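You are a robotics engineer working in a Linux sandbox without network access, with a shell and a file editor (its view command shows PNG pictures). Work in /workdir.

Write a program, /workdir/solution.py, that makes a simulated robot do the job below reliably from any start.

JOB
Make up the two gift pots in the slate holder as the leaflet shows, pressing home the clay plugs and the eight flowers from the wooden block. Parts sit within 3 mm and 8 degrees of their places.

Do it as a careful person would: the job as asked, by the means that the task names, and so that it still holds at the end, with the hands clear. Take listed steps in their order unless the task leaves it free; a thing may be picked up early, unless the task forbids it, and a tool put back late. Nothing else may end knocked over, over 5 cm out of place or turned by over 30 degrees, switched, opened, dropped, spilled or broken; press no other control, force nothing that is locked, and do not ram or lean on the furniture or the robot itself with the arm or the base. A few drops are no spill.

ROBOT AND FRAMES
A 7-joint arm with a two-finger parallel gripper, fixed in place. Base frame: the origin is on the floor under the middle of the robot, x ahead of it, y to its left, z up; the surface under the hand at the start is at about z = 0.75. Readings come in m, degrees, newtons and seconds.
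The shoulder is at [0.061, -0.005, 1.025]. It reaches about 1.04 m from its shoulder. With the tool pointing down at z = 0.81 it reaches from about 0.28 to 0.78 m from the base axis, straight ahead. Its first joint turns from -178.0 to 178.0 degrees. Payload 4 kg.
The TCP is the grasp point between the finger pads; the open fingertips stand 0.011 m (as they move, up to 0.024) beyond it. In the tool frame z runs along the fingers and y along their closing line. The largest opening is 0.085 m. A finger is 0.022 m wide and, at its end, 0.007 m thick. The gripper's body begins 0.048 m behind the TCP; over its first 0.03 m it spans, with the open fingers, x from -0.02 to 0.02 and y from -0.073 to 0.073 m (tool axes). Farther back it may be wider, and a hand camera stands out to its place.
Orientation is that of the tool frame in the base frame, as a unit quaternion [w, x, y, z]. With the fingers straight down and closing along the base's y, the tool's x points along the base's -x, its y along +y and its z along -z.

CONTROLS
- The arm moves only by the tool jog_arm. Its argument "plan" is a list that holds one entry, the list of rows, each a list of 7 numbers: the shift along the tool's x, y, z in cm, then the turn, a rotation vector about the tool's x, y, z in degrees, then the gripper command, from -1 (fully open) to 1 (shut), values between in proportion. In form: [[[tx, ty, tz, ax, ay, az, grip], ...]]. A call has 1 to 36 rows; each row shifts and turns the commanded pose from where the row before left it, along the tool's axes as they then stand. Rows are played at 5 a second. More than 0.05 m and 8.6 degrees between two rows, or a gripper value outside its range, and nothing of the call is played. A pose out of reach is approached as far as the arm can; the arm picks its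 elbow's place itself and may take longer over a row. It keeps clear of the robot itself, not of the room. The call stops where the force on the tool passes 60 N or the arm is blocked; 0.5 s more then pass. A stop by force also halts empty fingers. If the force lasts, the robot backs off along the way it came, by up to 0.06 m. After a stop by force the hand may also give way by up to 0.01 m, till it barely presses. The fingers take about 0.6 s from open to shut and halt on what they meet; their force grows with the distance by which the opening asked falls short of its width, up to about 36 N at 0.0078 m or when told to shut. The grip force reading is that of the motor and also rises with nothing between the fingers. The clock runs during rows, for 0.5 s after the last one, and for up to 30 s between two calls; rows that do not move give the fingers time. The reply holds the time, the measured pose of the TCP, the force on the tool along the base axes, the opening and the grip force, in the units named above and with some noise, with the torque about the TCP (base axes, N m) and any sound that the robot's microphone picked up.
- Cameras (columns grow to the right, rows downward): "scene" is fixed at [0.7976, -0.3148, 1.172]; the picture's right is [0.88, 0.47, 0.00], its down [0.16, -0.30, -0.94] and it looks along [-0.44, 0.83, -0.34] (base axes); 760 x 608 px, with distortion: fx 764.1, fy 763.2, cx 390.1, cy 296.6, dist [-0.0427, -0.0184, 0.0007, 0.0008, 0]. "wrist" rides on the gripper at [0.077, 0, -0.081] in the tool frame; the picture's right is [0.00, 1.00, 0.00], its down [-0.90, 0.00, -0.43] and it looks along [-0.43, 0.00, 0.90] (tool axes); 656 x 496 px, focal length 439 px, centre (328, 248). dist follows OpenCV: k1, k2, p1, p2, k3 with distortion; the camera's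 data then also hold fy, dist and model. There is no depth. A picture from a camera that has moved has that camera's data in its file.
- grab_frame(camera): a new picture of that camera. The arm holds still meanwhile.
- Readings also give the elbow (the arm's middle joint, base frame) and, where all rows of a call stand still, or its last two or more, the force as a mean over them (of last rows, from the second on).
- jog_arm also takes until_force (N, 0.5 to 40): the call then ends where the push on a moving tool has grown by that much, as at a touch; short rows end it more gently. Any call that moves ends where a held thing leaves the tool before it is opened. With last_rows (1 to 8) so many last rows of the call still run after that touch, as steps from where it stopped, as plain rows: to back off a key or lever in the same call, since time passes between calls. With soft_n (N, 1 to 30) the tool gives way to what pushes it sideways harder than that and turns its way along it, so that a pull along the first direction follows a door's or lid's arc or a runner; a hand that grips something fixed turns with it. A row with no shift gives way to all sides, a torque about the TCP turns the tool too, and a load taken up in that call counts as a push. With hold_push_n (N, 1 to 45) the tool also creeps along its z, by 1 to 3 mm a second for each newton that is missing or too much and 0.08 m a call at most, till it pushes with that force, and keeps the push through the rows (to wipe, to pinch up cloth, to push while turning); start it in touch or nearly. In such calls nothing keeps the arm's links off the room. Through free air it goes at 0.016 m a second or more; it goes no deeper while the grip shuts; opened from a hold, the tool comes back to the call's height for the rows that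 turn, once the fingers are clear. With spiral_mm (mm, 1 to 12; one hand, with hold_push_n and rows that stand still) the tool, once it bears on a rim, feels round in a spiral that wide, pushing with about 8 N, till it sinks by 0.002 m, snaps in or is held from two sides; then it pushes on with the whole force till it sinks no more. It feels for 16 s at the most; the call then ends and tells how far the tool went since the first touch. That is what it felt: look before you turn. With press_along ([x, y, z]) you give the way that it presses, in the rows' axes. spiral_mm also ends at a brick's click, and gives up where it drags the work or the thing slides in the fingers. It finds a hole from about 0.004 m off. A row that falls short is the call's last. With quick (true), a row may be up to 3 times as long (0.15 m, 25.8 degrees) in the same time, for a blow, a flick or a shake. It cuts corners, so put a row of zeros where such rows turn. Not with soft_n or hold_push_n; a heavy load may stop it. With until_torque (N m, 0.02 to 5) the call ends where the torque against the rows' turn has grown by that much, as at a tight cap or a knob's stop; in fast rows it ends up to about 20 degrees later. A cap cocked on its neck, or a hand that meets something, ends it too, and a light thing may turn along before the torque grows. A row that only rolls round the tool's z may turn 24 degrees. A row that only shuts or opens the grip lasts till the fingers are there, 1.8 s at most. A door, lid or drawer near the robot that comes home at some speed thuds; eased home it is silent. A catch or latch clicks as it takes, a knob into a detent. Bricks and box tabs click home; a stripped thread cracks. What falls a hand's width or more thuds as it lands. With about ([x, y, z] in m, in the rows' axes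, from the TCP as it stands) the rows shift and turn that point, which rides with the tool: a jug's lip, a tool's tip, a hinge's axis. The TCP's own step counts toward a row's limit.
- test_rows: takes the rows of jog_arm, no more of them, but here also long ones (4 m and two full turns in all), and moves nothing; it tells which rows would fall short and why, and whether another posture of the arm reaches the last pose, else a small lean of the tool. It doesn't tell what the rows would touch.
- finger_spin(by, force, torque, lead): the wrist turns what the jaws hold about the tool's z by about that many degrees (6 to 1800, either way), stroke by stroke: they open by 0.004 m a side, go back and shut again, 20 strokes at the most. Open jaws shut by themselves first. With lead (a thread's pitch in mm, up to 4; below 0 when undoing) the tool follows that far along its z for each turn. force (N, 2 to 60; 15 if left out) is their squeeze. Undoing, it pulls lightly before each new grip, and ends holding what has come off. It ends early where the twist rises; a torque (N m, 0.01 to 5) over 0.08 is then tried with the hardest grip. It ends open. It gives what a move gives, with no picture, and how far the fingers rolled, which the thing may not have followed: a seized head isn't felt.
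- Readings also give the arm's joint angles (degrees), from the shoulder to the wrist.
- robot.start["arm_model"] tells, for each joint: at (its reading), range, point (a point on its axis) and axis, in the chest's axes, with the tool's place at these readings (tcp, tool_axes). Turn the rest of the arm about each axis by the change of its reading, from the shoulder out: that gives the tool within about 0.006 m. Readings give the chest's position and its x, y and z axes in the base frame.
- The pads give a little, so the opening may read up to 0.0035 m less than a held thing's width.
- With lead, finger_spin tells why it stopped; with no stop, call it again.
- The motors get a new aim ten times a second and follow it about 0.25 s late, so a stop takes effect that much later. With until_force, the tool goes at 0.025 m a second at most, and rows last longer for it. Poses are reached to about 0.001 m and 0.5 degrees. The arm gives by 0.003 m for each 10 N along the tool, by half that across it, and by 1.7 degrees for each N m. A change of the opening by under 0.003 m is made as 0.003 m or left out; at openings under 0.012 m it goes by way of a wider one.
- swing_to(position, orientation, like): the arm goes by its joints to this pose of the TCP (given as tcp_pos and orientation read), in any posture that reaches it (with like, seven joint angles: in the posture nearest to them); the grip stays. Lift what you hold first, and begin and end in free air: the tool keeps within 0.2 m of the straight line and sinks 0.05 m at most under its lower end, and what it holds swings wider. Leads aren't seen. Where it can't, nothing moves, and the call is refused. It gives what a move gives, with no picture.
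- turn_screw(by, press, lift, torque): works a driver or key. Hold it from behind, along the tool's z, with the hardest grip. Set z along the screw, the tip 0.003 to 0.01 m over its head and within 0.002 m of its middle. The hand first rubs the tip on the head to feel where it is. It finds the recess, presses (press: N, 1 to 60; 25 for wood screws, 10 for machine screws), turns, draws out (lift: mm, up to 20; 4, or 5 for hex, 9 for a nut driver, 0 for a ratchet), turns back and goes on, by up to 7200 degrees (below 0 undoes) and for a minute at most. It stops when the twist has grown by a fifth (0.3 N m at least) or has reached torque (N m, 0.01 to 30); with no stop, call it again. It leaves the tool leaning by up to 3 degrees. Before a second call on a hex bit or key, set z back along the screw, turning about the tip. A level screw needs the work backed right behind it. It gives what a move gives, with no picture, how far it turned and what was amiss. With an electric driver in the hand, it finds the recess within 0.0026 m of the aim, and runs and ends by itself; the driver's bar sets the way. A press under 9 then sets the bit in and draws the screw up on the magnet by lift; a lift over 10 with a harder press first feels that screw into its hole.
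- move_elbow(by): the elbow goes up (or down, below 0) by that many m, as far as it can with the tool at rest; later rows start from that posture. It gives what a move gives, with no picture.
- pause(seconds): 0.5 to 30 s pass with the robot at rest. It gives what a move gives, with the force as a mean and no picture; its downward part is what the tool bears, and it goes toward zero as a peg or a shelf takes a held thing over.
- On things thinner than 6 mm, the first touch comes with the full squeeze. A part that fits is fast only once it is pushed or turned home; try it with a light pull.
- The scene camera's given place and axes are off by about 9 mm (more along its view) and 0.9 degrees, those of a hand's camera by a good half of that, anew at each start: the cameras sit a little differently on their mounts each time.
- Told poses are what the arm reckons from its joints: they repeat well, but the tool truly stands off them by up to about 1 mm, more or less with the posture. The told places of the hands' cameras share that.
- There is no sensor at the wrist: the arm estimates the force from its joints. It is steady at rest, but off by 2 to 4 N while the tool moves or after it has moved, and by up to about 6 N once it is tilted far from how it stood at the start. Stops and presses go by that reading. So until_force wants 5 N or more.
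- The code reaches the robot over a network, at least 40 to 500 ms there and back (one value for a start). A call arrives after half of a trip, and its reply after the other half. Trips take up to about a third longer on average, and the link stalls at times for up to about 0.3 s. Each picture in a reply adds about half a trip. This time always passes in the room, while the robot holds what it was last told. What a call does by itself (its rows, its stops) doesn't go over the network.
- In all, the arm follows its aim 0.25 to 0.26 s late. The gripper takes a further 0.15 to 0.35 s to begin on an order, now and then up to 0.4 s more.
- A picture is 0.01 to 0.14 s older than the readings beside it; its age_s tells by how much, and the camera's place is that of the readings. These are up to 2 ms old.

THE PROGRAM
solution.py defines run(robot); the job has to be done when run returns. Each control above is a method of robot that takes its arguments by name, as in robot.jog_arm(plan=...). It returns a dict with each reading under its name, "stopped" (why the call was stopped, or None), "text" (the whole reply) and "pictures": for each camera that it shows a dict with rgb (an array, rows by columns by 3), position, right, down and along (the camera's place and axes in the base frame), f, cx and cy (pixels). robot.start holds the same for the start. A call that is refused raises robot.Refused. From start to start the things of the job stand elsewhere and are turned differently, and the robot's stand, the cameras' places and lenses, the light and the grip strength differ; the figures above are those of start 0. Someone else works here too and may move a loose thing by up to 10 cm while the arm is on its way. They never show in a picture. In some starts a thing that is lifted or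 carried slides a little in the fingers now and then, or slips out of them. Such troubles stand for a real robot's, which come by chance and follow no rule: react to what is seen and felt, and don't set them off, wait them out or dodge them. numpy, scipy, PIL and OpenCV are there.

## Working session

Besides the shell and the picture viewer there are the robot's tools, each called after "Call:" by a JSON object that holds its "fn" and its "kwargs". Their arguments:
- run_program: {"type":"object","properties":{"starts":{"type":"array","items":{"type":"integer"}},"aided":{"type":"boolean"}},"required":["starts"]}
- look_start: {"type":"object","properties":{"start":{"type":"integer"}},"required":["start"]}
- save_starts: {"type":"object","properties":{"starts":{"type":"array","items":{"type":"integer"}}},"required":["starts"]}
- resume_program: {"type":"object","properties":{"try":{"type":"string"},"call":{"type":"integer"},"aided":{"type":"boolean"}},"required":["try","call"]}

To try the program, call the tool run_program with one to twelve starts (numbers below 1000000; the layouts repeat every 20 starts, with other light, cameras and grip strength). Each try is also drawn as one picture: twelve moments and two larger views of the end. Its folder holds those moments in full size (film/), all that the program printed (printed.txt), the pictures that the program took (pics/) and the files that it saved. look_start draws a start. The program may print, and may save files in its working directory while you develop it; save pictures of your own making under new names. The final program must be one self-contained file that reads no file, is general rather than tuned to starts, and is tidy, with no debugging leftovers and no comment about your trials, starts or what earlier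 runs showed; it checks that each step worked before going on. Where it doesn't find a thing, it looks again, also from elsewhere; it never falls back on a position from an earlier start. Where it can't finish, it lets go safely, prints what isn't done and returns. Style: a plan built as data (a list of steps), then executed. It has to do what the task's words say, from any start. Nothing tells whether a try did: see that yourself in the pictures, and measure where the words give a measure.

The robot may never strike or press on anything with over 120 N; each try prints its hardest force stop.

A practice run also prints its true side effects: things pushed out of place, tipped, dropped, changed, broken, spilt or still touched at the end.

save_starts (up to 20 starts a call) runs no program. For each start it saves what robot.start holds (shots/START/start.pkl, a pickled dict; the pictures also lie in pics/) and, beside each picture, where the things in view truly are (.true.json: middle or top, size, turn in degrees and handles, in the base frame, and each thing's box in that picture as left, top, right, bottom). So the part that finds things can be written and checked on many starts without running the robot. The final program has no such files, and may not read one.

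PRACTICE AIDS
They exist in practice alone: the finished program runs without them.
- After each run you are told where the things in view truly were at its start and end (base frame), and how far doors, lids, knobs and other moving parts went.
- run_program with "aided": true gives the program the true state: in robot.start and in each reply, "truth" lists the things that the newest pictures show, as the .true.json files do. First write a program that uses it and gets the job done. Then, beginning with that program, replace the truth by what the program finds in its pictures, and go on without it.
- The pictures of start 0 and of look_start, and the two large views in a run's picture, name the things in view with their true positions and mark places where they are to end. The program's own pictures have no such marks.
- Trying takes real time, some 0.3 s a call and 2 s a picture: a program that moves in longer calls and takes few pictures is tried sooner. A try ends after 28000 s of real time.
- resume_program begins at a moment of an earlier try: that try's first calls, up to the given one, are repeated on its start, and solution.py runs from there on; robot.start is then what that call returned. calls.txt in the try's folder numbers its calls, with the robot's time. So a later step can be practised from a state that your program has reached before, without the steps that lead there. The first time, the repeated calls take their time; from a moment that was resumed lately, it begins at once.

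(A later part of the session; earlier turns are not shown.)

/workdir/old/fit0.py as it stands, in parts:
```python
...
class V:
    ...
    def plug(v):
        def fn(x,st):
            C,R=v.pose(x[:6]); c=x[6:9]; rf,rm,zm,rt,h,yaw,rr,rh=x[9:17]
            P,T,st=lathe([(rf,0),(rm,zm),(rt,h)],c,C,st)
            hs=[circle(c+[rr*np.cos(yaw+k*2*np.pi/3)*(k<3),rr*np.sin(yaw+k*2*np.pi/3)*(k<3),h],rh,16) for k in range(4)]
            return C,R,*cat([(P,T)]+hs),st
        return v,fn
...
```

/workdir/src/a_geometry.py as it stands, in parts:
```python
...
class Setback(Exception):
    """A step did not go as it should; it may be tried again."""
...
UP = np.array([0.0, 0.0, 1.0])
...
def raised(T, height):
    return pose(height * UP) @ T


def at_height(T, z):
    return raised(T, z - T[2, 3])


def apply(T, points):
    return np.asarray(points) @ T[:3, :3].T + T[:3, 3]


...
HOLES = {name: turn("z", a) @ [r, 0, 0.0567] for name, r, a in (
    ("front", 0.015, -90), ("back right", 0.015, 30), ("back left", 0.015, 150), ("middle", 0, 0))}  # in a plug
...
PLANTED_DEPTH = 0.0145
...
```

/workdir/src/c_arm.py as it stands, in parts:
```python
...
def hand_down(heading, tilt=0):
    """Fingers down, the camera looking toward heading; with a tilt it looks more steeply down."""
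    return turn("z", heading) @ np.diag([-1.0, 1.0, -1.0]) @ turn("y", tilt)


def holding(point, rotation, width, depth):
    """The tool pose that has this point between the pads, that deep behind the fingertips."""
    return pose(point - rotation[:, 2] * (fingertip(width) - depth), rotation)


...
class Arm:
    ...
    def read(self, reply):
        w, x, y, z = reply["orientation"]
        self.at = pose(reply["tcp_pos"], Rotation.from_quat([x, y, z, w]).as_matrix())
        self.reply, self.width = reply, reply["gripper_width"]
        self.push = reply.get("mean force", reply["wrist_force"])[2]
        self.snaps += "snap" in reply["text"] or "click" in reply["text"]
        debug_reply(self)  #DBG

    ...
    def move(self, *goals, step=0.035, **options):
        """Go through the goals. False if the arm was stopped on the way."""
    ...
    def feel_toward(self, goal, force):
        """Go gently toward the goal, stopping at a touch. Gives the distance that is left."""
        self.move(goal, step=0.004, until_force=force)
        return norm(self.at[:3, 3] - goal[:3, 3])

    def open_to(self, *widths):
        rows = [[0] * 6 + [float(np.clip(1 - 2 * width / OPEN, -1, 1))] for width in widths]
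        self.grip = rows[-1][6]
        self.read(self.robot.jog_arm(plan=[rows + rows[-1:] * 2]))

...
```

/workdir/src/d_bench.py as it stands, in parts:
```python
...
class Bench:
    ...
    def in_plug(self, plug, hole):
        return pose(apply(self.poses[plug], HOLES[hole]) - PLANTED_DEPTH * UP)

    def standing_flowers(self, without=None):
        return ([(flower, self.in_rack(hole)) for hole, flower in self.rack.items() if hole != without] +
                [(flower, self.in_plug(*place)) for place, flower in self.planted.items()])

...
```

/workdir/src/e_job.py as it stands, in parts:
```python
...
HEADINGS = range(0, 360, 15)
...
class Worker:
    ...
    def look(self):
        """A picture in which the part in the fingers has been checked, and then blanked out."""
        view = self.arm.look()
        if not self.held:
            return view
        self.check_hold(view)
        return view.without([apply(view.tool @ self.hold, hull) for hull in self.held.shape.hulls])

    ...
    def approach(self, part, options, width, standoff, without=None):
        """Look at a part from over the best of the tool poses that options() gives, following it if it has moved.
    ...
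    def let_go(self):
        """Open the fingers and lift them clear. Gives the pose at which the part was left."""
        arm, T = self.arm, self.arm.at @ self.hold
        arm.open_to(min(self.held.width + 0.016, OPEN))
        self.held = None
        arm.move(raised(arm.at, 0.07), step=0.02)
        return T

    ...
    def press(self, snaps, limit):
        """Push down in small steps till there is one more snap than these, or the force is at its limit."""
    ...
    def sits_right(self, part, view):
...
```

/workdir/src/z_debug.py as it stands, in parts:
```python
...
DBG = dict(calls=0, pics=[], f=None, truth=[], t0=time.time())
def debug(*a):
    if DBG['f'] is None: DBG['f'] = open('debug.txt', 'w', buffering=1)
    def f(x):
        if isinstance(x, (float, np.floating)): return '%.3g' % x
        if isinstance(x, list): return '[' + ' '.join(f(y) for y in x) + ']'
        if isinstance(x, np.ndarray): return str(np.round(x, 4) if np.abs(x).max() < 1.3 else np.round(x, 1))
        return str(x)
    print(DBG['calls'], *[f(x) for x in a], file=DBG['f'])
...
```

```bash
cd /workdir; cat src/e_job.py
```

```text
# ---------------------------------------------------------------- the work

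HEADINGS = range(0, 360, 15)
SAFE_GAP = 0.012  # the room that the hand likes to have round it


def likest(options, T):
    """Of (tool pose, cost) pairs, the pose that is turned most like T."""
    return min((S for S, _ in options), key=lambda S: norm(S[:3, :3] - T[:3, :3]))


class Worker:
    """Carries out the steps of the plan."""

    def __init__(self, robot):
        self.robot, self.arm, self.bench = robot, Arm(robot), Bench()
        self.held, self.hold = None, None  # the part in the fingers, and its pose in the tool frame

    # ---- getting about

    def choose(self, options, width, without=None, standoff=0.0):
        """Of (tool pose, cost) pairs, the cheapest that is within reach and leaves the hand room."""
        obstacles = self.bench.obstacles(without) if self.bench.poses else np.zeros((0, 3))
        priced = [(T, cost + abs(roll_of(T)) / 200 + abs(roll_of(T) - roll_of(self.arm.at)) / 200) for T, cost in options]
        choice, least = None, np.inf
        for T, cost in sorted(priced, key=lambda option: option[1]):
            if cost < least and within_reach(T) and within_reach(raised(T, standoff)):
                cost += 8 * max(0, 1 - clearance(T, width, obstacles) / SAFE_GAP)
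                choice, least = (T, cost) if cost < least else (choice, least)
        if choice is None:
            raise Setback("out of reach")
        debug("choose", choice[:3, 3], "roll", roll_of(choice), "lean", 180 - tilt_of(choice), "gap", clearance(choice, width, obstacles))  #DBG
        return choice

    def travel(self, goal):
        """Up, across and down, with the hand and its load clear of all that stands near the way."""
        arm = self.arm
        load = [apply(self.hold, self.held.shape.body)] if self.held else []
        points = np.vstack(finger_boxes(arm.width) + HAND_BOXES + load)
        hang = max(-(points @ T[2, :3]).min() for T in (arm.at, goal))
        z = self.bench.highest_between(arm.at[:3, 3], goal[:3, 3]) + hang + 0.015
        start, end = (at_height(T, max(z, T[2, 3])) for T in (arm.at, goal))
        if not arm.move(start, start, end, end, goal):
            raise Setback("the arm was stopped on its way")
        if norm(arm.at[:3, 3] - goal[:3, 3]) > 0.004:
            arm.move(goal)

    def vantage(self, eyes, target):
        """A tool pose that puts the camera at one of the eyes, the first preferred, with the target well in view."""
        options = []
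        for rank, eye in enumerate(eyes):
            for heading in HEADINGS:
                R = hand_down(heading, 25)
                sight = (R @ TOLD_MOUNT[:3, :3]).T @ (target - eye)
                options.append((pose(eye - R @ TOLD_MOUNT[:3, 3], R), rank + 4 * max(0, sight[1] / sight[2] - 0.15)))
        return self.choose(options, OPEN)

    def above(self, spot, height):
        """A tool pose for looking down on a spot, from as nearly overhead as the arm can."""
        out = np.r_[spot[:2] - SHOULDER[:2], 0]
        eyes = [SHOULDER + unit(out) * r for r in np.linspace(norm(out), 0.5, 6)]
        return self.vantage([np.r_[eye[:2], BOARD_TOP + height] for eye in eyes], np.r_[spot[:2], BOARD_TOP])

    def look_from(self, tool):
        self.travel(tool)
        return self.look()

    def look(self):
        """A picture in which the part in the fingers has been checked, and then blanked out."""
        view = self.arm.look()
        if not self.held:
            return view
        self.check_hold(view)
        return view.without([apply(view.tool @ self.hold, hull) for hull in self.held.shape.hulls])

    def seek(self, part):
        """Look for a part where it was last, then from places all over the board."""
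        bench = self.bench
        last = [bench.poses[part][:3, 3]] if part in bench.poses else []
        lookouts = apply(bench.board, grid((-0.18, -0.36, 0.05, 0.27), (-0.06, 0.1), [0]))
        for spot in last + sorted(lookouts, key=lambda p: norm(p - last[0]) if last else 0):
            if bench.find(part, [self.look_from(self.above(spot, 0.48 if self.held else 0.4))]):
                return
        raise Setback(f"the {part.name} is not to be seen")

    def approach(self, part, options, width, standoff, without=None):
        """Look at a part from over the best of the tool poses that options() gives, following it if it has moved.

        Gives that tool pose, brought up to date.
        """
        for _ in range(4):
            goal = self.choose(options(), width, without, standoff)
            if self.bench.confirm(part, self.look_from(raised(goal, standoff))):
                return likest(options(), goal)
            self.seek(HOLDER if part in self.bench.seated else part)
        raise Setback(f"the {part.name} does not stay in sight")

    # ---- the first look round

    def survey(self):
        """Find the board and all that stands on it. The scene camera points roughly at the work."""
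        arm, bench = self.arm, self.bench
        scene = self.robot.start["pictures"]["scene"]
        eye, along = np.array(scene["position"]), np.array(scene["along"])
        ahead = bearing(eye + along * (0.9 - eye[2]) / along[2] - SHOULDER)
        arm.calibrate()
        arm.move(at_height(arm.at, 1.16))
        views = []
        for offset in (-25, 0, 25, 50, -50):
            tool = self.above(SHOULDER + turn("z", ahead + offset) @ [0.55, 0, 0], 0.55)
            if not views:
                arm.raise_elbow(tool)
            views.append(self.look_from(tool))
            if len(views) >= 3 and bench.find_board(views):
                break
        else:
            raise Setback("the board is not to be seen")
        parts = (HOLDER, BLOCK, BLUE_POT, GREEN_PLUG, BROWN_PLUG, WHITE_POT)
        for part in [part for part in parts if not bench.find(part, views)]:
            self.seek(part)
        self.survey_rack()
        if len(bench.rack) < len(RACK):
            raise Setback("not all flowers are to be seen")

    def survey_rack(self):
        for _ in range(3):
            view = self.look_from(self.above(self.bench.poses[BLOCK][:3, 3], 0.4))
            if self.bench.confirm(BLOCK, view):
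                return self.bench.read_rack(view)
            self.seek(BLOCK)
        raise Setback("the flower block does not stay in sight")

    def face_holder(self):
        """The holder's front is the side with the lettering; left and right are as seen from there."""
        bench, seen = self.bench, []
        for sideways in (0, 0.1, -0.1):
            for _ in range(2):
                holder = bench.poses[HOLDER] = bench.poses[HOLDER] @ pose(rotation=turn("z", 180))
                eyes = apply(holder, [(sideways, -0.042 - slope * h, h) for slope in (0.48, 0.38) for h in (0.4, 0.32, 0.25)])
                view = self.look_from(self.vantage(eyes, holder[:3, 3]))
                if not bench.confirm(HOLDER, view):
                    self.seek(HOLDER)
                    continue
                seen.append((bench.poses[HOLDER], lettering(view, bench.poses[HOLDER])))
                debug("lettering", seen[-1][1])  #DBG
                if seen[-1][1] > 0.25:
                    return
        raise Setback("the holder's lettering is not to be seen")

    # ---- taking and letting go

    def grasps(self, part):
        """Tool poses that take a pot or plug by its waist, with their costs."""
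        T = self.bench.poses[part]
        waist, axis = apply(T, part.waist * UP), T[:3, 2]
        if tilt_of(T) < 20:
            depth = 0.013 if part.shape is POT else 0.005
            return [(holding(waist, hand_down(heading, tilt), part.width, depth), tilt / 8)
                    for heading in HEADINGS for tilt in (0, 12, 20, 28, 36)]
        options, waist = [], apply(T, 0.046 * UP)
        for heading, tilt in grid(bearing(axis) + np.array([0, 180]), span(48, 4)):
            grasp = holding(waist, hand_down(heading, tilt), part.width, 0.012)
            stood = pose(BOARD_TOP * UP, aligning(axis, UP) @ T[:3, :3]) @ inverse(T) @ grasp
            if apply(stood, np.vstack(HAND_BOXES))[:, 2].min() > BOARD_TOP + 0.025:
                options.append((grasp, abs(tilt) / 30))
        return options

    def grips(self, part):
        return abs(self.arm.width - part.width) < 0.0035

    def close_on(self, part, T, grasp):
        """Go down to the grasp and shut the fingers on the part at pose T."""
        arm = self.arm
        arm.move(backed(grasp, 0.05))
        if arm.feel_toward(grasp, 8) > 0.005:
            raise Setback(f"something is in the way to the {part.name}")
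        arm.squeeze(part.width, fully=part not in FLOWERS)
        if not self.grips(part):
            raise Setback(f"the fingers did not get the {part.name}")
        self.held, self.hold = part, inverse(arm.at) @ T
        self.hold[1, 3] -= apply(self.hold, part.waist * UP)[1]

    def pick(self, part):
        """Take a pot or plug, standing or lying, after a fresh look at it."""
        arm, opening = self.arm, min(part.width + 0.022, OPEN)
        arm.open_to(opening)
        grasp = self.approach(part, lambda: self.grasps(part), opening, 0.07, part)
        self.close_on(part, self.bench.poses[part], grasp)
        del self.bench.poses[part]
        arm.move(raised(arm.at, 0.02), step=0.01)

    def check_hold(self, view):
        """See that the part is still in the fingers, and how it sits there now."""
        part, T = self.held, view.tool @ self.hold
        if not self.grips(part):
            self.bench.poses[part], self.held = at_height(T, BOARD_TOP), None
            raise Setback(f"the {part.name} slipped out of the fingers")
        if part not in FLOWERS:
            slides = grid(span(0.006, 0.001), [0], span(0.012, 0.001)) @ view.tool[:3, :3].T
            T, _ = best_near(part.shape, T, slides, span(12, 3), [view], 3, view.tool[:3, 1], coarse=True)
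            T, score = fit(part.shape, T, [view], LOOSE, (10, 6, 4, 3, 2))
            debug_fit(self.bench, part, T, score, view)  #DBG
        debug_hold(self, inverse(view.tool) @ T)  #DBG
        self.hold = inverse(view.tool) @ T

    def let_go(self):
        """Open the fingers and lift them clear. Gives the pose at which the part was left."""
        arm, T = self.arm, self.arm.at @ self.hold
        arm.open_to(min(self.held.width + 0.016, OPEN))
        self.held = None
        arm.move(raised(arm.at, 0.07), step=0.02)
        return T

    def placings(self, foot, spins, yaw=0):
        """Tool poses that stand the held part upright on this point, turned to yaw plus each spin."""
        return [pose(foot, turn("z", yaw + spin)) @ inverse(self.hold) for spin in spins]

    def stand_aside(self):
        """Stand the held pot or plug on a free spot of the board."""
        arm, bench, part = self.arm, self.bench, self.held
        spots = apply(bench.board, grid(span(0.28, 0.04), span(0.12, 0.03), [BOARD.height]))
        room = cdist(spots[:, :2], np.vstack(bench.bodies())[:, :2]).min(axis=1)
        options = [(T, 4 * norm(spot - arm.at[:3, 3]) + 60 * max(0, 0.08 - gap) + 20 * max(0, norm((spot - SHOULDER)[:2]) - 0.62))
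                   for spot, gap in zip(spots, room) if gap > 0.045 for T in self.placings(spot, HEADINGS)]
        goal = self.choose(options, OPEN, standoff=0.08)
        self.look_from(raised(goal, 0.08))
        foot = at_height(arm.at @ self.hold, BOARD_TOP)
        goal = turned(raised(arm.at, BOARD_TOP - (arm.at @ self.hold)[2, 3]), foot[:3, 3], aligning(foot[:3, 2], UP))
        arm.move(raised(goal, 0.065))
        arm.feel_toward(raised(goal, -0.004), 6)
        bench.poses[part] = self.let_go()

    def press(self, snaps, limit):
        """Push down in small steps till there is one more snap than these, or the force is at its limit."""
        arm = self.arm
        for _ in range(16):
            if arm.snaps > snaps or arm.push > limit:
                return True
            arm.move(raised(arm.at, -0.0015))
        return False

    # ---- pots and plugs

    def put_in(self, part, side):
        """Set a pot into a socket, or a plug into the pot there with one hole to the front."""
        arm, bench = self.arm, self.bench
        if part in bench.seated:
            return
        for _ in range(3):
            if not self.held:
                self.pick(part)
            if tilt_of(arm.at @ self.hold) < 40:
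                break
            self.stand_aside()
        else:
            raise Setback(f"the {part.name} does not stay upright")

        def placings():
            holder = bench.poses[HOLDER]
            foot = apply(holder, SOCKETS[side] + (PLUG_SEAT * UP if part.shape is PLUG else 0))
            poses = self.placings(foot, (0, 120, 240) if part.shape is PLUG else HEADINGS, yaw_of(holder))
            return [(raised(T, 0.004), 0) for T in poses]

        goal = self.approach(HOLDER, placings, part.width + 0.016, 0.08)
        arm.move(raised(goal, 0.05))
        if arm.feel_toward(raised(goal, -0.008), 6) > 0.016:
            raise Setback(f"the {part.name} does not go in")
        T = self.let_go()
        bench.poses[part] = pose(apply(bench.poses[HOLDER], SOCKETS[side] + (PLUG_SEAT * UP if part.shape is PLUG else 0)), turn("z", yaw_of(T)))
        bench.seated[part] = side
        if not self.sits_right(part, self.look()):
            del bench.seated[part]
            raise Setback(f"the {part.name} does not sit right")

    def sits_right(self, part, view):
        bench = self.bench
        if not bench.confirm(part, view, 0.006):
            return False
        T = inverse(bench.poses[HOLDER]) @ bench.poses[part]
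        off = T[:3, 3] - SOCKETS[bench.seated[part]] - (PLUG_SEAT * UP if part.shape is PLUG else 0)
        debug("sits", part.name, off * 1000, wrap(yaw_of(T), 120))  #DBG
        return norm(off[:2]) < 0.003 and abs(off[2]) < 0.005 and (part.shape is POT or abs(wrap(yaw_of(T), 120)) < 4)

    def press_plug(self, plug):
        """Press a plug home with the shut fingers."""
        arm, bench = self.arm, self.bench

        def touches():
            top = apply(bench.poses[plug], HOLES["middle"])
            return [(holding(top, hand_down(heading, tilt), 0, 0), tilt / 4) for heading in HEADINGS for tilt in (0, 10, 20)]

        arm.open_to(0)
        goal, snaps = self.approach(plug, touches, 0, 0.06, plug), arm.snaps
        arm.move(raised(goal, 0.008))
        arm.feel_toward(raised(goal, -0.003), 6)
        home = self.press(snaps, 32)
        arm.move(raised(goal, 0.06))
        if not home:
            raise Setback(f"the {plug.name} did not go home")
        self.sits_right(plug, self.look())  #DBG

    # ---- flowers

    def pick_flower(self, flower):
        """Draw a flower of this kind out of the block, holding it by its head."""
        arm, bench = self.arm, self.bench
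        opening = flower.width + 0.02
        arm.open_to(opening)
        holes = [hole for hole in bench.rack if bench.rack[hole] is flower]
        if not holes:
            raise Setback(f"no {flower.name} is left in the block")
        hole = holes[0]

        def grasps():
            head = apply(bench.in_rack(hole), flower.waist * UP)
            return [(holding(head, hand_down(heading, tilt), flower.width, 0.009), tilt / 4)
                    for heading in HEADINGS for tilt in (0, 10, 20)]

        try:
            grasp = self.approach(BLOCK, grasps, opening, 0.1, hole)
            self.close_on(flower, bench.in_rack(hole), grasp)
        except Setback:
            self.recover()
            self.survey_rack()
            raise
        del bench.rack[hole]
        self.look()  #DBG
        arm.move(raised(arm.at, 0.028), step=0.007)
        self.look()  #DBG

    def sight_stem(self, near):
        """Hold the flower before the bare board, near this tool pose, and see where its stem ends."""
        bench, flower = self.bench, self.held
        near, things = at_height(near, 1.0), np.vstack(bench.bodies())
        options = []
        for shift in disc(0.15, 0.025):
            T = pose(shift) @ near
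            eye, tip = (T @ self.arm.mount)[:3, 3], (T @ self.hold)[:3, 3]
            ray = unit(tip - eye)
            behind = apply(inverse(bench.board), eye + ray * (BOARD_TOP - eye[2]) / ray[2])
            room = min(norm(np.cross(things - eye, ray), axis=1).min(), (BOARD.size / 2 - np.abs(behind))[:2].min())
            options.append((T, 5 * norm(shift) + 100 * max(0, 0.04 - room)))
        view = self.look_from(self.choose(options, flower.width))
        T = view.tool @ self.hold
        tip = stem_tip(view, apply(T, flower.waist * UP), T[:3, 3])
        if tip is None:
            raise Setback(f"the stem of the {flower.name} is not to be seen")
        head, ray = apply(T, flower.waist * UP) - view.camera[:3, 3], view.ray(tip)
        far = head @ ray + np.sqrt(max(0, flower.waist ** 2 - norm(np.cross(head, ray)) ** 2))
        T = turned(T, apply(T, flower.waist * UP), aligning(T[:3, 2], head - far * ray))
        debug_hold(self, inverse(view.tool) @ T)  #DBG
        self.hold = inverse(view.tool) @ T

    def plant(self, flower, plug, hole):
        """Bring a flower's stem over its hole by sight, feel it in, and press it home."""
        arm, bench = self.arm, self.bench
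        if not self.held:
            self.pick_flower(flower)

        def plantings():
            """Tool poses with the stem home in its hole, and the fingers between the other flowers."""
            outward, options = yaw_of(bench.poses[plug]) + bearing(HOLES[hole]), []
            for heading in outward + np.array([0, 180] if hole != "middle" else range(30, 360, 60)):
                R = hand_down(heading)
                stem = R @ self.hold[:3, 2]
                R = turn(np.cross(stem, UP), max(0, angle(stem, UP) - 1.5)) @ R
                options.append((pose(bench.in_plug(plug, hole)[:3, 3] - R @ self.hold[:3, 3], R), 0))
            return options

        self.sight_stem(self.choose(plantings(), flower.width, plug, 0.06))
        home = self.approach(plug, plantings, flower.width, 0.06, plug)
        arm.move(raised(home, PLANTED_DEPTH + 0.005), step=0.015)
        view = self.look()
        if not bench.confirm(plug, view, 0.003):
            raise Setback(f"the {plug.name} has moved")
        error = bench.in_plug(plug, hole)[:3, 3] - (view.tool @ self.hold)[:3, 3]
        debug("aim", error * 1000)  #DBG
        home, snaps = pose(error) @ view.tool, arm.snaps
        arm.move(raised(home, PLANTED_DEPTH + 0.004))
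        for _ in range(3):
            left = arm.feel_toward(raised(home, 0.001), 5)
            if left < 0.002 or arm.snaps > snaps:
                break
        if left > 0.006 and arm.snaps == snaps:
            raise Setback(f"the {flower.name} does not go in")
        if not self.press(snaps, 22):
            raise Setback(f"the {flower.name} did not go home")
        debug("depth", (home[2, 3] - arm.at[2, 3] + PLANTED_DEPTH) * 1000, "snap", arm.snaps - snaps)  #DBG
        self.let_go()
        bench.planted[plug, hole] = flower
        view = self.look()  #DBG
        debug("head", bench.has_colour(flower, bench.in_plug(plug, hole), [view]))  #DBG

    # ---- after a setback, and at the end

    def recover(self):
        """Come up clear of everything, with the fingers open unless they hold a part."""
        arm = self.arm
        if not self.held and arm.width < OPEN - 0.025:
            arm.open_to(arm.width + 0.02)
        arm.move(at_height(arm.at, max(arm.at[2, 3], 0.95)), step=0.02)

    def finish(self):
        """Put down what is still held, and lift the hand away."""
        self.recover()
        if self.held:
            self.stand_aside()
        self.arm.open_to(OPEN)
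        self.look_from(self.above(self.bench.poses[HOLDER][:3, 3], 0.4))


# ---------------------------------------------------------------- the plan

OUTER_HOLES = ("front", "back left", "back right")
PLAN = [
    ("look over the bench", Worker.survey, ()),
    ("find the holder's front", Worker.face_holder, ()),
    ("white pot into the left socket", Worker.put_in, (WHITE_POT, "left")),
    ("blue pot into the right socket", Worker.put_in, (BLUE_POT, "right")),
    ("green plug into the white pot", Worker.put_in, (GREEN_PLUG, "left")),
    ("press the green plug home", Worker.press_plug, (GREEN_PLUG,)),
    ("brown plug into the blue pot", Worker.put_in, (BROWN_PLUG, "right")),
    ("press the brown plug home", Worker.press_plug, (BROWN_PLUG,)),
    *[(f"bunny tail into the green plug, {hole}", Worker.plant, (BUNNY_TAIL, GREEN_PLUG, hole)) for hole in OUTER_HOLES],
    *[(f"statice into the brown plug, {hole}", Worker.plant, (STATICE, BROWN_PLUG, hole)) for hole in OUTER_HOLES],
    ("cotton boll into the green plug, middle", Worker.plant, (COTTON_BOLL, GREEN_PLUG, "middle")),
    ("straw flower into the brown plug, middle", Worker.plant, (STRAW_FLOWER, BROWN_PLUG, "middle")),
]
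TRIES = 3


def carry_out(worker, name, action, arguments):
    for _ in range(TRIES):
        try:
            debug("=====", name)  #DBG
            action(worker, *arguments)
            return True
        except Setback as setback:
            print(f"{name}: {setback}")
            debug("SETBACK", setback)  #DBG
            worker.recover()
    return False


def run(robot):
    worker, steps = Worker(robot), list(PLAN)
    while steps and carry_out(worker, *steps[0]):
        steps.pop(0)
    carry_out(worker, "clear the hand", Worker.finish, ())
    print("Not done: " + "; ".join(name for name, *_ in steps) if steps else "Both gift pots are made up.")
```

View /workdir/start0/pics/000_scene.png

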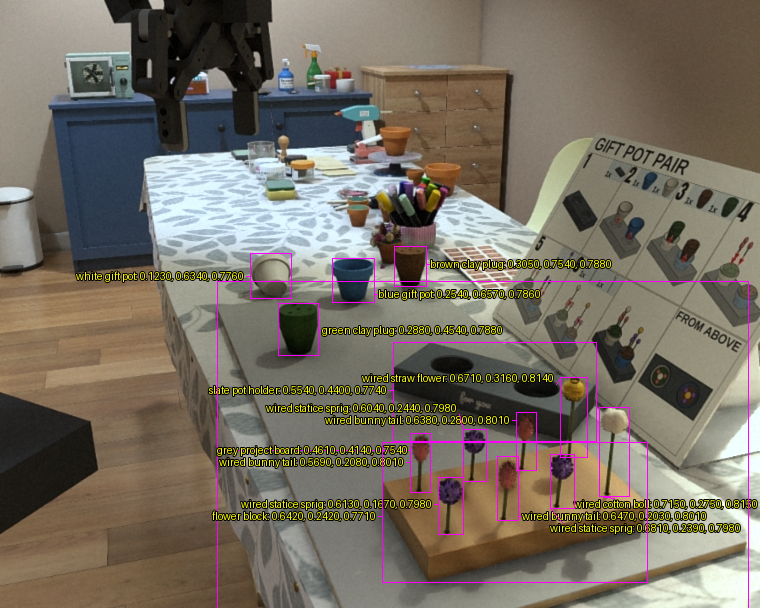

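```bash
cd /workdir; cat src/z_debug.py; cat util.py; cat slides.py; cat final_check.py; cat build.py; ls runs/017_start66; sed -n 1,200p runs/017_start66/debug.txt | cut -c1-190 | sed -n 60,200p
```

```text
import pickle, time
np.set_printoptions(precision=4, suppress=True, linewidth=200)
DBG = dict(calls=0, pics=[], f=None, truth=[], t0=time.time())
def debug(*a):
    if DBG['f'] is None: DBG['f'] = open('debug.txt', 'w', buffering=1)
    def f(x):
        if isinstance(x, (float, np.floating)): return '%.3g' % x
        if isinstance(x, list): return '[' + ' '.join(f(y) for y in x) + ']'
        if isinstance(x, np.ndarray): return str(np.round(x, 4) if np.abs(x).max() < 1.3 else np.round(x, 1))
        return str(x)
    print(DBG['calls'], *[f(x) for x in a], file=DBG['f'])
def debug_reply(arm):
    r = arm.reply
    if r is not arm.robot.start: DBG['calls'] += 1
    extra = [l[:70] for l in r['text'].split('\n') if not l.startswith(('t:', 'tcp_pos', 'orientation', 'wrist_', 'gripper_', 'joint', 'elbow', 'chest', 'mean force', 'truth'))]
    debug('  jog', '%.0f' % r['t'], np.round(arm.at[:3, 3] * 1000, 1), 'F', np.round(r['wrist_force'], 1).tolist(), 'w', arm.width * 1000, 'g', r['gripper_force'], 'J3', r['joint angles'][2], 'J7', r['joint angles'][6], *extra)
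def debug_picture(arm, reply):
    DBG['calls'] += 1; DBG['truth'] = reply.get('truth') or []
    with open('views.pkl', 'ab') as f: pickle.dump((DBG['calls'], arm.mount, arm.width, DBG['truth']), f)
def near_truth(part, c):
    key = {'slate holder': 'slate', 'flower block': 'flower block', 'white pot': 'white gift', 'blue pot': 'blue gift', 'green plug': 'green clay', 'brown plug': 'brown clay'}.get(part.name, 'wired ' + part.name)
    ts = [t for t in DBG['truth'] if t['name'].startswith(key)]
    return min(ts, key=lambda t: norm(c - t['centre'])) if ts else None
def debug_fit(bench, part, T, score, view):
    c = middle(part.shape, T); t = near_truth(part, c)
    debug('fit', part.name, c, 'yaw %.1f tilt %.1f' % (yaw_of(T), tilt_of(T)), 'score', score, *(('err', np.round((c - t['centre']) * 1000, 1).tolist(), wrap(yaw_of(T) - t['yaw'], 60), t['tilt']) if t else ()))
def debug_tip(view, olive, guess, tip, gain):
    debug('tip', guess, tip - guess, 'gain', gain)
def debug_hold(w, H):
    p = w.held; c = middle(p.shape, w.arm.at @ H); t = near_truth(p, c)
    debug('hold', p.name, np.round(H[:3, 3] * 1000, 1).tolist(), 'change', np.round((H[:3, 3] - w.hold[:3, 3]) * 1000, 1).tolist(), angle(H[:3, 2], w.hold[:3, 2]),
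          *(('truth in hand', np.round(apply(inverse(w.arm.at), t['centre']) * 1000, 1).tolist(), 'mine', np.round(middle(p.shape, H) * 1000, 1).tolist(), 'tilt', t['tilt']) if t else ()))
import cv2, numpy as np
def sheet(ims, path, cols=3, scale=1.0):
    ims=[cv2.resize(i,None,fx=scale,fy=scale,interpolation=cv2.INTER_AREA if scale<1 else cv2.INTER_CUBIC) for i in ims]
    h=max(i.shape[0] for i in ims); w=max(i.shape[1] for i in ims)
    rows=(len(ims)+cols-1)//cols
    out=np.zeros((rows*h,cols*w,3),np.uint8)
    for k,i in enumerate(ims):
        if i.ndim==2: i=np.dstack([i]*3)
        out[k//cols*h:k//cols*h+i.shape[0],k%cols*w:k%cols*w+i.shape[1]]=i
    cv2.imwrite(path,out[:,:,::-1])
import glob, json
def pics(run, cam='wrist'):
    out=[]
    for f in sorted(glob.glob(f'runs/{run}/pics/*_{cam}.png')):
        p=json.load(open(f[:-4]+'.json')); p={k:(np.array(v) if isinstance(v,list) else v) for k,v in p.items()}
        p['rgb']=cv2.imread(f)[:,:,::-1].copy(); p['n']=int(f.split('/')[-1].split('_')[0]); out.append(p)
    return out
def truth(start):
    T={}
    for c in ['scene','wrist']:
        for t in json.load(open(f'shots/{start%20}/pics/000_{c}.true.json'))['things']: T.setdefault(t['name'],{})[tuple(t['centre'])]=t
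    return {k:list(v.values()) for k,v in T.items()}
import pickle
def log(run):
    return pickle.load(open(f'runs/{run}/log.pkl','rb'))
def things(L):
    T={}
    for l in L:
        for t in l[2]: T.setdefault(t['name'],{})[tuple(t['centre'])]=t
    return {k:list(v.values()) for k,v in T.items()}
def views(run):
    """dict: my call number -> (picture, mount, width, truth)"""
    L=[]
    with open(f'runs/{run}/views.pkl','rb') as f:
        while True:
            try: L.append(pickle.load(f))
            except EOFError: break
    files=sorted(glob.glob(f'runs/{run}/pics/*_wrist.png'), key=lambda f:int(f.split('/')[-1].split('_')[0]))[1:]
    class D(dict):
        def __getitem__(s,k):
            f,l=dict.__getitem__(s,k)
            p=json.load(open(f[:-4]+'.json')); p={k:(np.array(v) if isinstance(v,list) else v) for k,v in p.items()}
            p['rgb']=cv2.imread(f)[:,:,::-1].copy()
            return (p,)+tuple(l[1:])
    if len(files)!=len(L): print('count differs',len(files),len(L))
    return D({l[0]:(f,l) for f,l in zip(files,L)})
def crops(run, ns, path='v/a.png', box=(90,400,180,480), cols=4, scale=1.3):
    V=views(run); ims=[]
    for n in ns:
        im=V[n][0]['rgb'][box[0]:box[1],box[2]:box[3]].copy(); cv2.putText(im,str(n),(5,20),0,0.6,(255,0,0),2); ims.append(im)
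    sheet(ims,path,cols,scale)
import sys,re,glob,numpy as np
for d in sorted(glob.glob(f'runs/{sys.argv[1]}_*')):
    last=None; step=''
    for l in open(d+'/debug.txt'):
        if '=====' in l: last=None; step=l.split('=====')[1].strip()
        m=re.match(r'(\d+) hold .*truth in hand \[(.*?)\] mine \[(.*?)\] tilt (\d+)',l)
        if m:
            p=np.array(m.group(2).split(),float); q=np.array(m.group(3).split(),float)
            if last is None and np.linalg.norm(p-q)>3.2: print(d[5:],m.group(1),step,'first off',p-q,m.group(4))
            if last is not None and np.linalg.norm(p-last)>1.9: print(d[5:],m.group(1),step,'slid',np.round(p-last,1),'tilt',m.group(4))
            last=p
        if 'SETBACK' in l or 'thud' in l or 'crack' in l or 'left the' in l or 'leaves' in l: print(d[5:],step,'|',l.strip()[:150])
import sys,glob,pickle,numpy as np
def last_truth(d):
    L=[]
    with open(d+'/views.pkl','rb') as f:
        while True:
            try: L.append(pickle.load(f))
            except EOFError: break
    return L
def rel(T,H):
    a=np.radians(H['yaw']); d=np.subtract(T['centre'],H['centre'])*1000
    return np.array([np.cos(a)*d[0]+np.sin(a)*d[1],-np.sin(a)*d[0]+np.cos(a)*d[1]])
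for d in sorted(sum([glob.glob(f'runs/{a}_*') for a in sys.argv[1:]],[])):
    H=None; hist={}
    for n,m,w,tr in last_truth(d):
        for t in tr:
            if t['name'].startswith('slate'): H=t
        for t in tr:
            for key,x in (('white',-52),('blue',52),('green',-52),('brown',52)):
                if H and t['name'].startswith(key) and t['centre'][2]<0.806 and t['centre'][2]>0.794:
                    r=rel(t,H)-[x,0]
                    if np.linalg.norm(r)<10:
                        v=(round(r[0],1),round(r[1],1))+(((t['yaw']-H['yaw']+60)%120-60,) if key in('green','brown') else ())
                        h=hist.setdefault(key,[])
                        if not h or h[-1][1]!=v: h.append((n,v))
    print(d)
    for k in ('white','blue') if 0 else hist: print('  ',k,' '.join('%d:%s'%(n,','.join('%g'%x for x in v)) for n,v in hist[k]))
import sys, glob
final = len(sys.argv) > 1 and sys.argv[1] == 'final'
files = sorted(f for f in glob.glob('src/*.py') if not (final and 'z_debug' in f))
text = ''.join(open(f).read() for f in files)
if final: text = ''.join(l for l in text.splitlines(True) if not l.rstrip().endswith('#DBG'))
elif len(sys.argv) > 1: text += open(sys.argv[1]).read()
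open('solution.py', 'w').write(text)
compile(text, 'solution.py', 'exec'); print(len(text.splitlines()), 'lines')
calls.txt
debug.txt
film
film.png
pics
printed.txt
solution.py
views.pkl
31   jog 81 [224.7 745.7 811.5] F [0.6 -1.5 3.8] w 63.2 g 40.1 J3 -5.3 J7 -4.6
32   jog 83 [224.8 745.2 831.2] F [-0.9 0.5 0.5] w 63.2 g 40.7 J3 -5.3 J7 -4.5
32 choose [0.4378 0.3907 0.8241] roll -0.21 lean 12 gap 0.0199
33   jog 88 [437.2 390.8 904.5] F [-0.2 0.3 1.9] w 63.2 g 40.4 J3 0 J7 -0.3
34 fit blue pot [0.4376 0.3904 0.8813] yaw -29.2 tilt 1.2 score 0.717 err [0.6 0.4 2.3] -21.2 0
34 hold blue pot [-10.8 -0 48.5] change [0.2 0.1 -3.3] 1.13 truth in hand [-6 0.3 24.8] mine [-4.6 -0.1 22.3] tilt 0
34   direct 0.799 searched 0.799
34 fit slate holder [0.4115 0.4361 0.7726] yaw -59.2 tilt 0.0 score 0.799 err [0.5 2.1 -1.4] -0.222 0
35   jog 90 [437.8 390.1 870.9] F [0.3 -2.2 2.9] w 63.2 g 40.5 J3 -0.2 J7 -0.5
36   jog 94 [438.7 392.1 821.6] F [0.2 -0.7 2.5] w 63.2 g 40.9 J3 -0.3 J7 -0.5 stopped in row 15: the force on the tool changed by as much as was ask
37   jog 96 [438.5 391.8 821.6] F [0.1 -1 2] w 78.8 g 0 J3 -0.3 J7 -0.5
38   jog 98 [438.4 391.7 891.2] F [0 -1.1 1] w 78.8 g 0.1 J3 -0.6 J7 -0.6
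39   direct 0.932 searched 0.932
39 fit blue pot [0.4389 0.3916 0.7956] yaw -29.2 tilt 0.0 score 0.932 err [0.9 0.6 -0.4] -21.2 0
39 sits blue pot [0.2365 0.7781 1.2266] 30
39 ===== green plug into the white pot
40   jog 100 [438.3 391.6 891. ] F [0 -0.9 1.2] w 70.8 g 0.2 J3 -0.6 J7 -0.6
40 choose [0.1274 0.5449 0.824 ] roll 7.05 lean 0.000115 gap 0.0656
41   jog 104 [126.6 543.8 895.4] F [1.1 -2.8 3.2] w 70.8 g 0 J3 -13.4 J7 0.3
42   direct 0.318 searched 0.78
42 fit green plug [0.1275 0.5428 0.7876] yaw 12.2 tilt 0.0 score 0.78 err [-0.5 0.8 -0.4] 0.178 0
43   jog 106 [127.7 542.8 875.7] F [-1.7 0.2 1.9] w 70.8 g 0 J3 -12.9 J7 -0.5
44   jog 109 [127.4 542.3 825.6] F [1.2 -0.4 3.7] w 70.8 g 0 J3 -12.4 J7 -1.2
45   jog 112 [127.6 542.2 826.2] F [1.5 -1 3.8] w 48.8 g 40.1 J3 -12.4 J7 -1.2
46   jog 114 [127.6 542.9 846. ] F [-0.4 -1.3 -1.5] w 48.8 g 40.9 J3 -12.8 J7 -0.9
46 choose [0.3843 0.4806 0.8441] roll -37.5 lean 0.21 gap 0.0036
47   jog 118 [384.7 481.3 923.9] F [1.6 -0.4 -0.9] w 48.8 g 40 J3 5.2 J7 -34.5
48 fit green plug [0.3851 0.4809 0.885 ] yaw -58.8 tilt 0.4 score 0.652 err [0.1 0.9 -1] 0.193 0
48 hold green plug [-0.3 -0.2 67.2] change [-0.7 -0.3 0.2] 0.224 truth in hand [-0.2 1.4 37.9] mine [-0.2 -0.1 38.9] tilt 0
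48   direct 0.845 searched 0.845
48 fit slate holder [0.4116 0.4355 0.7722] yaw -59.2 tilt 0.0 score 0.845 err [0.6 1.5 -1.8] -0.161 0
49   jog 120 [385.1 480.  893.6] F [0.4 0.3 -0.3] w 48.8 g 40 J3 5.1 J7 -34.8
50   jog 124 [385.2 480.  844.5] F [0.1 -0.9 2.6] w 48.8 g 40.5 J3 4.9 J7 -34.9 stopped in row 15: the force on the tool changed by as much as was ask
51   jog 126 [385.1 480.  844.5] F [0 -1 2.3] w 65.6 g 0.2 J3 4.9 J7 -34.9
52   jog 128 [385.6 479.6 914.4] F [0 -1.3 0.5] w 65.6 g 0.1 J3 5 J7 -35.2
53   direct 0.879 searched 0.879
53 fit green plug [0.3852 0.4798 0.8028] yaw -59.5 tilt 0.0 score 0.879 err [0.2 0.8 -1.2] 0.452 0
53 sits green plug [0.5 0.1 1.8] -0.387
53 ===== press the green plug home
54   jog 130 [385.5 479.6 914.2] F [-0.1 -1.5 0.5] w 0 g 32.6 J3 5 J7 -35.2
54 choose [0.3852 0.4798 0.8553] roll -25.9 lean 0.000115 gap 0.0168
55   jog 133 [384.9 480.2 915.2] F [0.6 -2.4 0.2] w 0 g 32.7 J3 2 J7 -24.9
56   direct 0.897 searched 0.897
56 fit green plug [0.3857 0.4796 0.8032] yaw -59.6 tilt 0.0 score 0.897 err [0.7 0.6 -0.8] 0.427 0
57   jog 135 [386.2 478.9 864.2] F [0.5 -0.8 1.4] w 0 g 33.2 J3 1.6 J7 -24.5
58   jog 137 [385.9 479.9 856.4] F [0.7 -2.3 3.5] w 0 g 31.1 J3 1.6 J7 -24.6 stopped in row 3: the force on the tool changed by as much as was aske
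59   jog 138 [385.9 480.2 856.3] F [0.5 -2.4 5.9] w 0 g 31.5 J3 1.6 J7 -24.6
60   jog 140 [386.  480.4 856.3] F [0.2 -2.9 7.6] w 0 g 31.1 J3 1.6 J7 -24.6
61   jog 141 [385.9 480.7 856.2] F [0.8 -2.6 8.5] w 0 g 32.8 J3 1.6 J7 -24.7
62   jog 143 [386.3 480.8 856.2] F [-0.3 -2.8 11.9] w 0 g 30.4 J3 1.5 J7 -24.5
63   jog 144 [386.2 480.8 856.1] F [0 -2.9 12.9] w 0 g 30.9 J3 1.6 J7 -24.6
64   jog 145 [386.3 481.  856.1] F [-0.3 -3.5 15.8] w 0 g 31.1 J3 1.5 J7 -24.6
65   jog 147 [386.4 481.3 856. ] F [-0.3 -3.9 17.5] w 0 g 31.2 J3 1.5 J7 -24.6
66   jog 148 [386.3 481.4 855. ] F [-1.7 -3.6 19.8] w 0 g 31 J3 1.5 J7 -24.6 heard: snap
67   jog 150 [384.3 478.8 905. ] F [0.1 1.1 0.1] w 0 g 32.9 J3 1.7 J7 -25.1
68   direct 0.889 searched 0.89
68 fit green plug [0.3861 0.4809 0.8023] yaw -59.5 tilt 0.1 score 0.889 err [0.1 0.9 0.3] 0.536 0
68 sits green plug [-0.1  1.3  1.3] -0.304
68 ===== brown plug into the blue pot
69   jog 152 [384.2 478.7 904.8] F [0 1.2 -0.1] w 71.2 g 0.1 J3 1.7 J7 -25
69 choose [0.3489 0.6084 0.8244] roll -4.6 lean 0.000115 gap 0.0377
70   jog 155 [349.7 607.9 894.4] F [-0.3 -4.2 1.1] w 71.2 g 0 J3 -4.5 J7 -5.9
71   direct 0.233 searched 0.811
71 fit brown plug [0.349  0.6056 0.7875] yaw -17.7 tilt 0.0 score 0.811 err [-0 0.6 -0.5] 0.289 0
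72   jog 157 [348.9 606.  875.5] F [1.1 0.3 2.4] w 71.2 g 0.1 J3 -4.3 J7 -6.1
73   jog 161 [349.  605.9 825.8] F [0.2 0.8 3.1] w 71.2 g 0.1 J3 -4.6 J7 -5.8
74   jog 164 [348.9 605.9 826.1] F [0.3 0.9 3] w 48.8 g 39.4 J3 -4.6 J7 -5.8
75   jog 165 [348.9 605.4 846.5] F [-0.4 -2.3 -0.8] w 48.8 g 39.6 J3 -4.7 J7 -5.7
75 choose [0.4385 0.3909 0.8437] roll -27 lean 0.189 gap 0.00346
76   jog 169 [438.  390.7 923.8] F [-0.4 -1.8 2.4] w 48.8 g 39.7 J3 2.7 J7 -25.4
77 fit brown plug [0.4371 0.39   0.8822] yaw -62.0 tilt 0.3 score 0.646 err [0.1 0 -0.8] -0.0332 1
77 hold brown plug [-1.3 -0.1 69.7] change [-1.1 -0.3 2.7] 0.245 truth in hand [-1.1 0.4 40.8] mine [-1.3 -0.1 41.3] tilt 1
77   direct 0.791 searched 0.791
77 fit slate holder [0.4113 0.4359 0.772 ] yaw -59.2 tilt 0.1 score 0.791 err [0.3 0.9 -2] -0.224 0
78   jog 171 [438.6 391.9 896.5] F [0.3 -1.7 -0.5] w 48.8 g 40.2 J3 2 J7 -23.4
79   jog 175 [439.4 392.4 844.7] F [1.1 -1.8 4] w 48.8 g 39.9 J3 1.8 J7 -23.3 stopped in row 15: the force on the tool changed by as much as was ask
80   jog 177 [439.4 392.4 844.7] F [1.2 -1.8 3.3] w 64.8 g 0.1 J3 1.8 J7 -23.3
81   jog 179 [438.9 392.  914.5] F [1.7 -2.2 1.9] w 64.8 g 0 J3 1.8 J7 -23.5
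82   direct 0.9 searched 0.9
82 fit brown plug [0.4388 0.3917 0.8027] yaw -59.2 tilt 0.0 score 0.9 err [0.8 0.7 -1.3] -0.225 0
82 sits brown plug [0.  0.9 1.8] -0.0015
82 ===== press the brown plug home
83   jog 182 [438.9 392.  914.4] F [1.9 -2.3 1.8] w 0 g 29.4 J3 1.8 J7 -23.5
83 choose [0.4388 0.3917 0.8552] roll -16 lean 0.000115 gap 0.0176
84   jog 184 [439.7 391.5 915.9] F [0.1 -0.5 0.1] w 0 g 28.6 J3 -0.5 J7 -15.8
85   direct 0.906 searched 0.906
85 fit brown plug [0.439  0.3917 0.8032] yaw -59.2 tilt 0.0 score 0.906 err [1 0.7 -0.8] -0.234 0
86   jog 187 [438.3 392.3 863.1] F [0.6 -0.8 2.2] w 0 g 29.1 J3 -0.7 J7 -15.9
87   jog 188 [439.4 391.1 856.4] F [0.2 -0.9 -0.1] w 0 g 29.6 J3 -0.6 J7 -16 stopped in row 3: the force on the tool changed by as much as was aske
88   jog 190 [439.4 391.8 856.4] F [-0.1 -1.7 3.3] w 0 g 31.1 J3 -0.6 J7 -16
89   jog 191 [439.5 392.  856.4] F [-0.3 -2.1 5] w 0 g 30.4 J3 -0.6 J7 -16
90   jog 193 [439.5 392.5 856.1] F [-1.1 -2.9 8.1] w 0 g 31.1 J3 -0.6 J7 -16
91   jog 194 [439.3 392.6 856.1] F [-0.5 -2.7 9.5] w 0 g 31 J3 -0.6 J7 -16.1
92   jog 196 [439.3 392.8 856. ] F [-0.6 -2.8 11.1] w 0 g 30.5 J3 -0.5 J7 -16.1
93   jog 197 [439.6 392.8 855.9] F [-1.4 -3.2 14] w 0 g 30.7 J3 -0.6 J7 -16
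94   jog 198 [439.7 392.8 855.9] F [-1.5 -3.4 15.3] w 0 g 30.7 J3 -0.6 J7 -16
95   jog 200 [439.6 392.2 855. ] F [-3.1 -6 19.3] w 0 g 31 J3 -0.6 J7 -16 heard: snap
96   jog 201 [438.6 391.4 905. ] F [-1.2 -2.3 1.2] w 0 g 29.3 J3 -0.6 J7 -16.5
97   direct 0.894 searched 0.895
97 fit brown plug [0.4395 0.3922 0.8023] yaw -59.2 tilt 0.0 score 0.894 err [0.5 0.2 0.3] -0.239 0
97 sits brown plug [-0.   1.8  1.5] -0.0153
97 ===== bunny tail into the green plug, front
98   jog 204 [438.5 391.4 904.8] F [-1 -2.1 1.2] w 32.8 g 0 J3 -0.6 J7 -16.5
98 choose [0.5412 0.234  0.8396] roll -10.9 lean 0.000115 gap 0.0231
99   jog 207 [541.9 233.9 939.7] F [1.2 -1.6 0.3] w 32.8 g 0.2 J3 3.4 J7 -9
100   direct 0.868 searched 0.817
100 fit flower block [0.5353 0.2723 0.7704] yaw 137.8 tilt 0.0 score 0.868 err [1.3 1.3 -0.6] -0.205 0
101   jog 209 [540.4 233.6 890.2] F [-0.1 -1.6 2.2] w 32.8 g 0 J3 3.1 J7 -9
102   jog 213 [540.1 233.8 839.4] F [2.6 -2.3 3.2] w 32.8 g 0.1 J3 2.8 J7 -8.8
103   jog 215 [540.5 233.9 839.7] F [2.1 -1.8 3.7] w 13.6 g 22.4 J3 2.8 J7 -8.8
104 hold bunny tail [0 -0 76.8] change [0 -0 0] 0.000115 truth in hand [-0.8 0.7 38.7] mine [0.1 -0 40.3] tilt 1
105   jog 218 [540.4 234.  867.4] F [0.7 0.3 0.3] w 13.6 g 22.5 J3 2.8 J7 -8.9
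106 hold bunny tail [0 -0 76.8] change [0 0 0] 0.000115 truth in hand [-0.4 0.9 39.4] mine [0.1 -0 40.3] tilt 1
106 choose [0.373  0.4737 0.8928] roll -26.1 lean 0.000115 gap 0.0464
106 choose [0.373  0.4487 1.    ] roll -24.6 lean 0.000115 gap 0.145
107   jog 222 [372.7 448.3 999.3] F [0.4 -2 2.2] w 13.6 g 22.7 J3 -3.1 J7 -26
108 hold bunny tail [0 -0 76.8] change [0 0 0] 0.000115 truth in hand [0.1 0.3 39.3] mine [0.1 -0 40.3] tilt 1
108 tip [321.1 252.2] [2.  1.7] gain 30.9 level 0.52
108 hold bunny tail [-0.7 0.8 76.8] change [-0.8 0.8 -0] 1.03 truth in hand [0.1 0.3 39.3] mine [-0.2 0.3 40.3] tilt 1
108 choose [0.3733 0.4748 0.8928] roll -26.1 lean 0.000115 gap 0.0464
109   jog 225 [373.  475.4 953.3] F [-0.2 -1.8 2.5] w 13.6 g 22.1 J3 -3.1 J7 -27.6
110 hold bunny tail [-0.7 0.8 76.8] change [-0 0 -0] 0.000115 truth in hand [0.6 0.8 39.3] mine [-0.2 0.3 40.3] tilt 1
110   direct 0.931 searched 0.931
110 fit green plug [0.3864 0.4811 0.8026] yaw -59.4 tilt 0.1 score 0.931 err [0.4 1.1 0.6] 0.555 0
111   jog 228 [373.8 474.2 912.4] F [-0.3 -1.4 1.5] w 13.6 g 22.2 J3 -3.4 J7 -26.9
112 hold bunny tail [-0.7 0.8 76.8] change [0 0 0] 0.000115 truth in hand [-0.5 1.4 39.4] mine [-0.2 0.3 40.3] tilt 1
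112   direct 0.913 searched 0.913
112 fit green plug [0.3863 0.481  0.8026] yaw -59.4 tilt 0.1 score 0.913 err [0.3 1 0.6] 0.553 0
112 aim [ -0.6   0.2 -19.1]
113   jog 230 [373.6 473.9 911.4] F [0.1 -0.5 2.4] w 13.6 g 22.2 J3 -3.4 J7 -26.9
114   jog 232 [373.7 473.4 894.8] F [-0.7 -0.9 3.8] w 13.6 g 22.9 J3 -1.8 J7 -26.2
115   jog 233 [373.5 473.3 894.3] F [-0.1 -0.7 5.4] w 13.6 g 23.6 J3 -1.8 J7 -26.2
116   jog 235 [373.4 473.4 894.1] F [-0.3 -1 7.5] w 13.6 g 23.1 J3 -1.8 J7 -26.2
117   jog 236 [373.8 473.7 893.9] F [0.2 -1 10.3] w 13.6 g 23 J3 -1.8 J7 -26.2
118   jog 237 [374.6 474.2 893.7] F [0.3 -1.7 11.9] w 13.6 g 23 J3 -1.8 J7 -26.2
119   jog 239 [374.6 473.7 892.8] F [-0.2 -0.1 10.6] w 13.6 g 23.2 J3 -1.8 J7 -26.1 heard: snap
119 depth 14.9 snap 1
120   jog 241 [374.6 473.6 892.8] F [0 0.6 2.9] w 28.8 g 0 J3 -1.8 J7 -26.1
121   jog 243 [374.1 473.5 957.8] F [0.1 -0.7 1.1] w 28.8 g 0.1 J3 -2 J7 -26.1
122 head 1
122 ===== bunny tail into the green plug, back left
```

```bash
cd /workdir; cp -r src old/src3; python3 - <<'EOF'
import re
p='src/e_job.py'; s=open(p).read()
old=s[s.index('    def press(self, snaps, limit):'):s.index('    # ---- pots and plugs')]
new='''    def press(self, home, snaps, limit):
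        """Push toward the tool pose home in small steps, till there is one more snap than these or the force is at its limit."""
        arm = self.arm
        for _ in range(20):
            if arm.snaps > snaps or arm.push > limit:
                return True
            if arm.at[2, 3] < home[2, 3] - 0.003:
                break
            arm.move(at_height(home, arm.at[2, 3] - 0.0015))
        return False

    def press_from_above(self, plug, top, limit, without):
        """Press with the shut fingers on the point that top() gives. True if what is there went home."""
        arm = self.arm

        def touches():
            return [(holding(top(), hand_down(heading, tilt), 0, 0), tilt / 4) for heading in HEADINGS for tilt in (0, 10, 20)]

        arm.open_to(0)
        goal, snaps = self.approach(plug, touches, 0, 0.06, without), arm.snaps
        arm.move(raised(goal, 0.01))
        arm.feel_toward(raised(goal, -0.003), 6)
        home = self.press(raised(goal, -0.002), snaps, limit)
        arm.move(raised(goal, 0.06))
        return home

'''
s=s.replace(old,new)
old=s[s.index('        """Press a plug home with the shut fingers."""'):s.index('    # ---- flowers')]
new='''        if not self.press_from_above(plug, lambda: apply(self.bench.poses[plug], HOLES["middle"]), 32, plug):
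            raise Setback(f"the {plug.name} did not go home")
        self.sits_right(plug, self.look())  #DBG

'''
s=s.replace(old,new)
old=s[s.index('        if not self.press(snaps, 22):'):s.index('        view = self.look()  #DBG\n        debug("head"')]
new='''        fast = self.press(home, snaps, 22)
        debug("depth", (home[2, 3] - arm.at[2, 3] + PLANTED_DEPTH) * 1000, "snap", arm.snaps - snaps)  #DBG
        self.let_go()
        bench.planted[plug, hole] = flower
        if not fast and not self.press_from_above(plug, lambda: apply(bench.in_plug(plug, hole), flower.shape.height * UP), 20, (plug, hole)):
            raise Setback(f"the {flower.name} did not go home")
'''
s=s.replace(old,new)
open(p,'w').write(s)
p='src/d_bench.py'; s=open(p).read()
s=s.replace("for place, flower in self.planted.items()])","for place, flower in self.planted.items() if place != without])")
open(p,'w').write(s)
EOF
python3 build.py
```

```text
1241 lines
```

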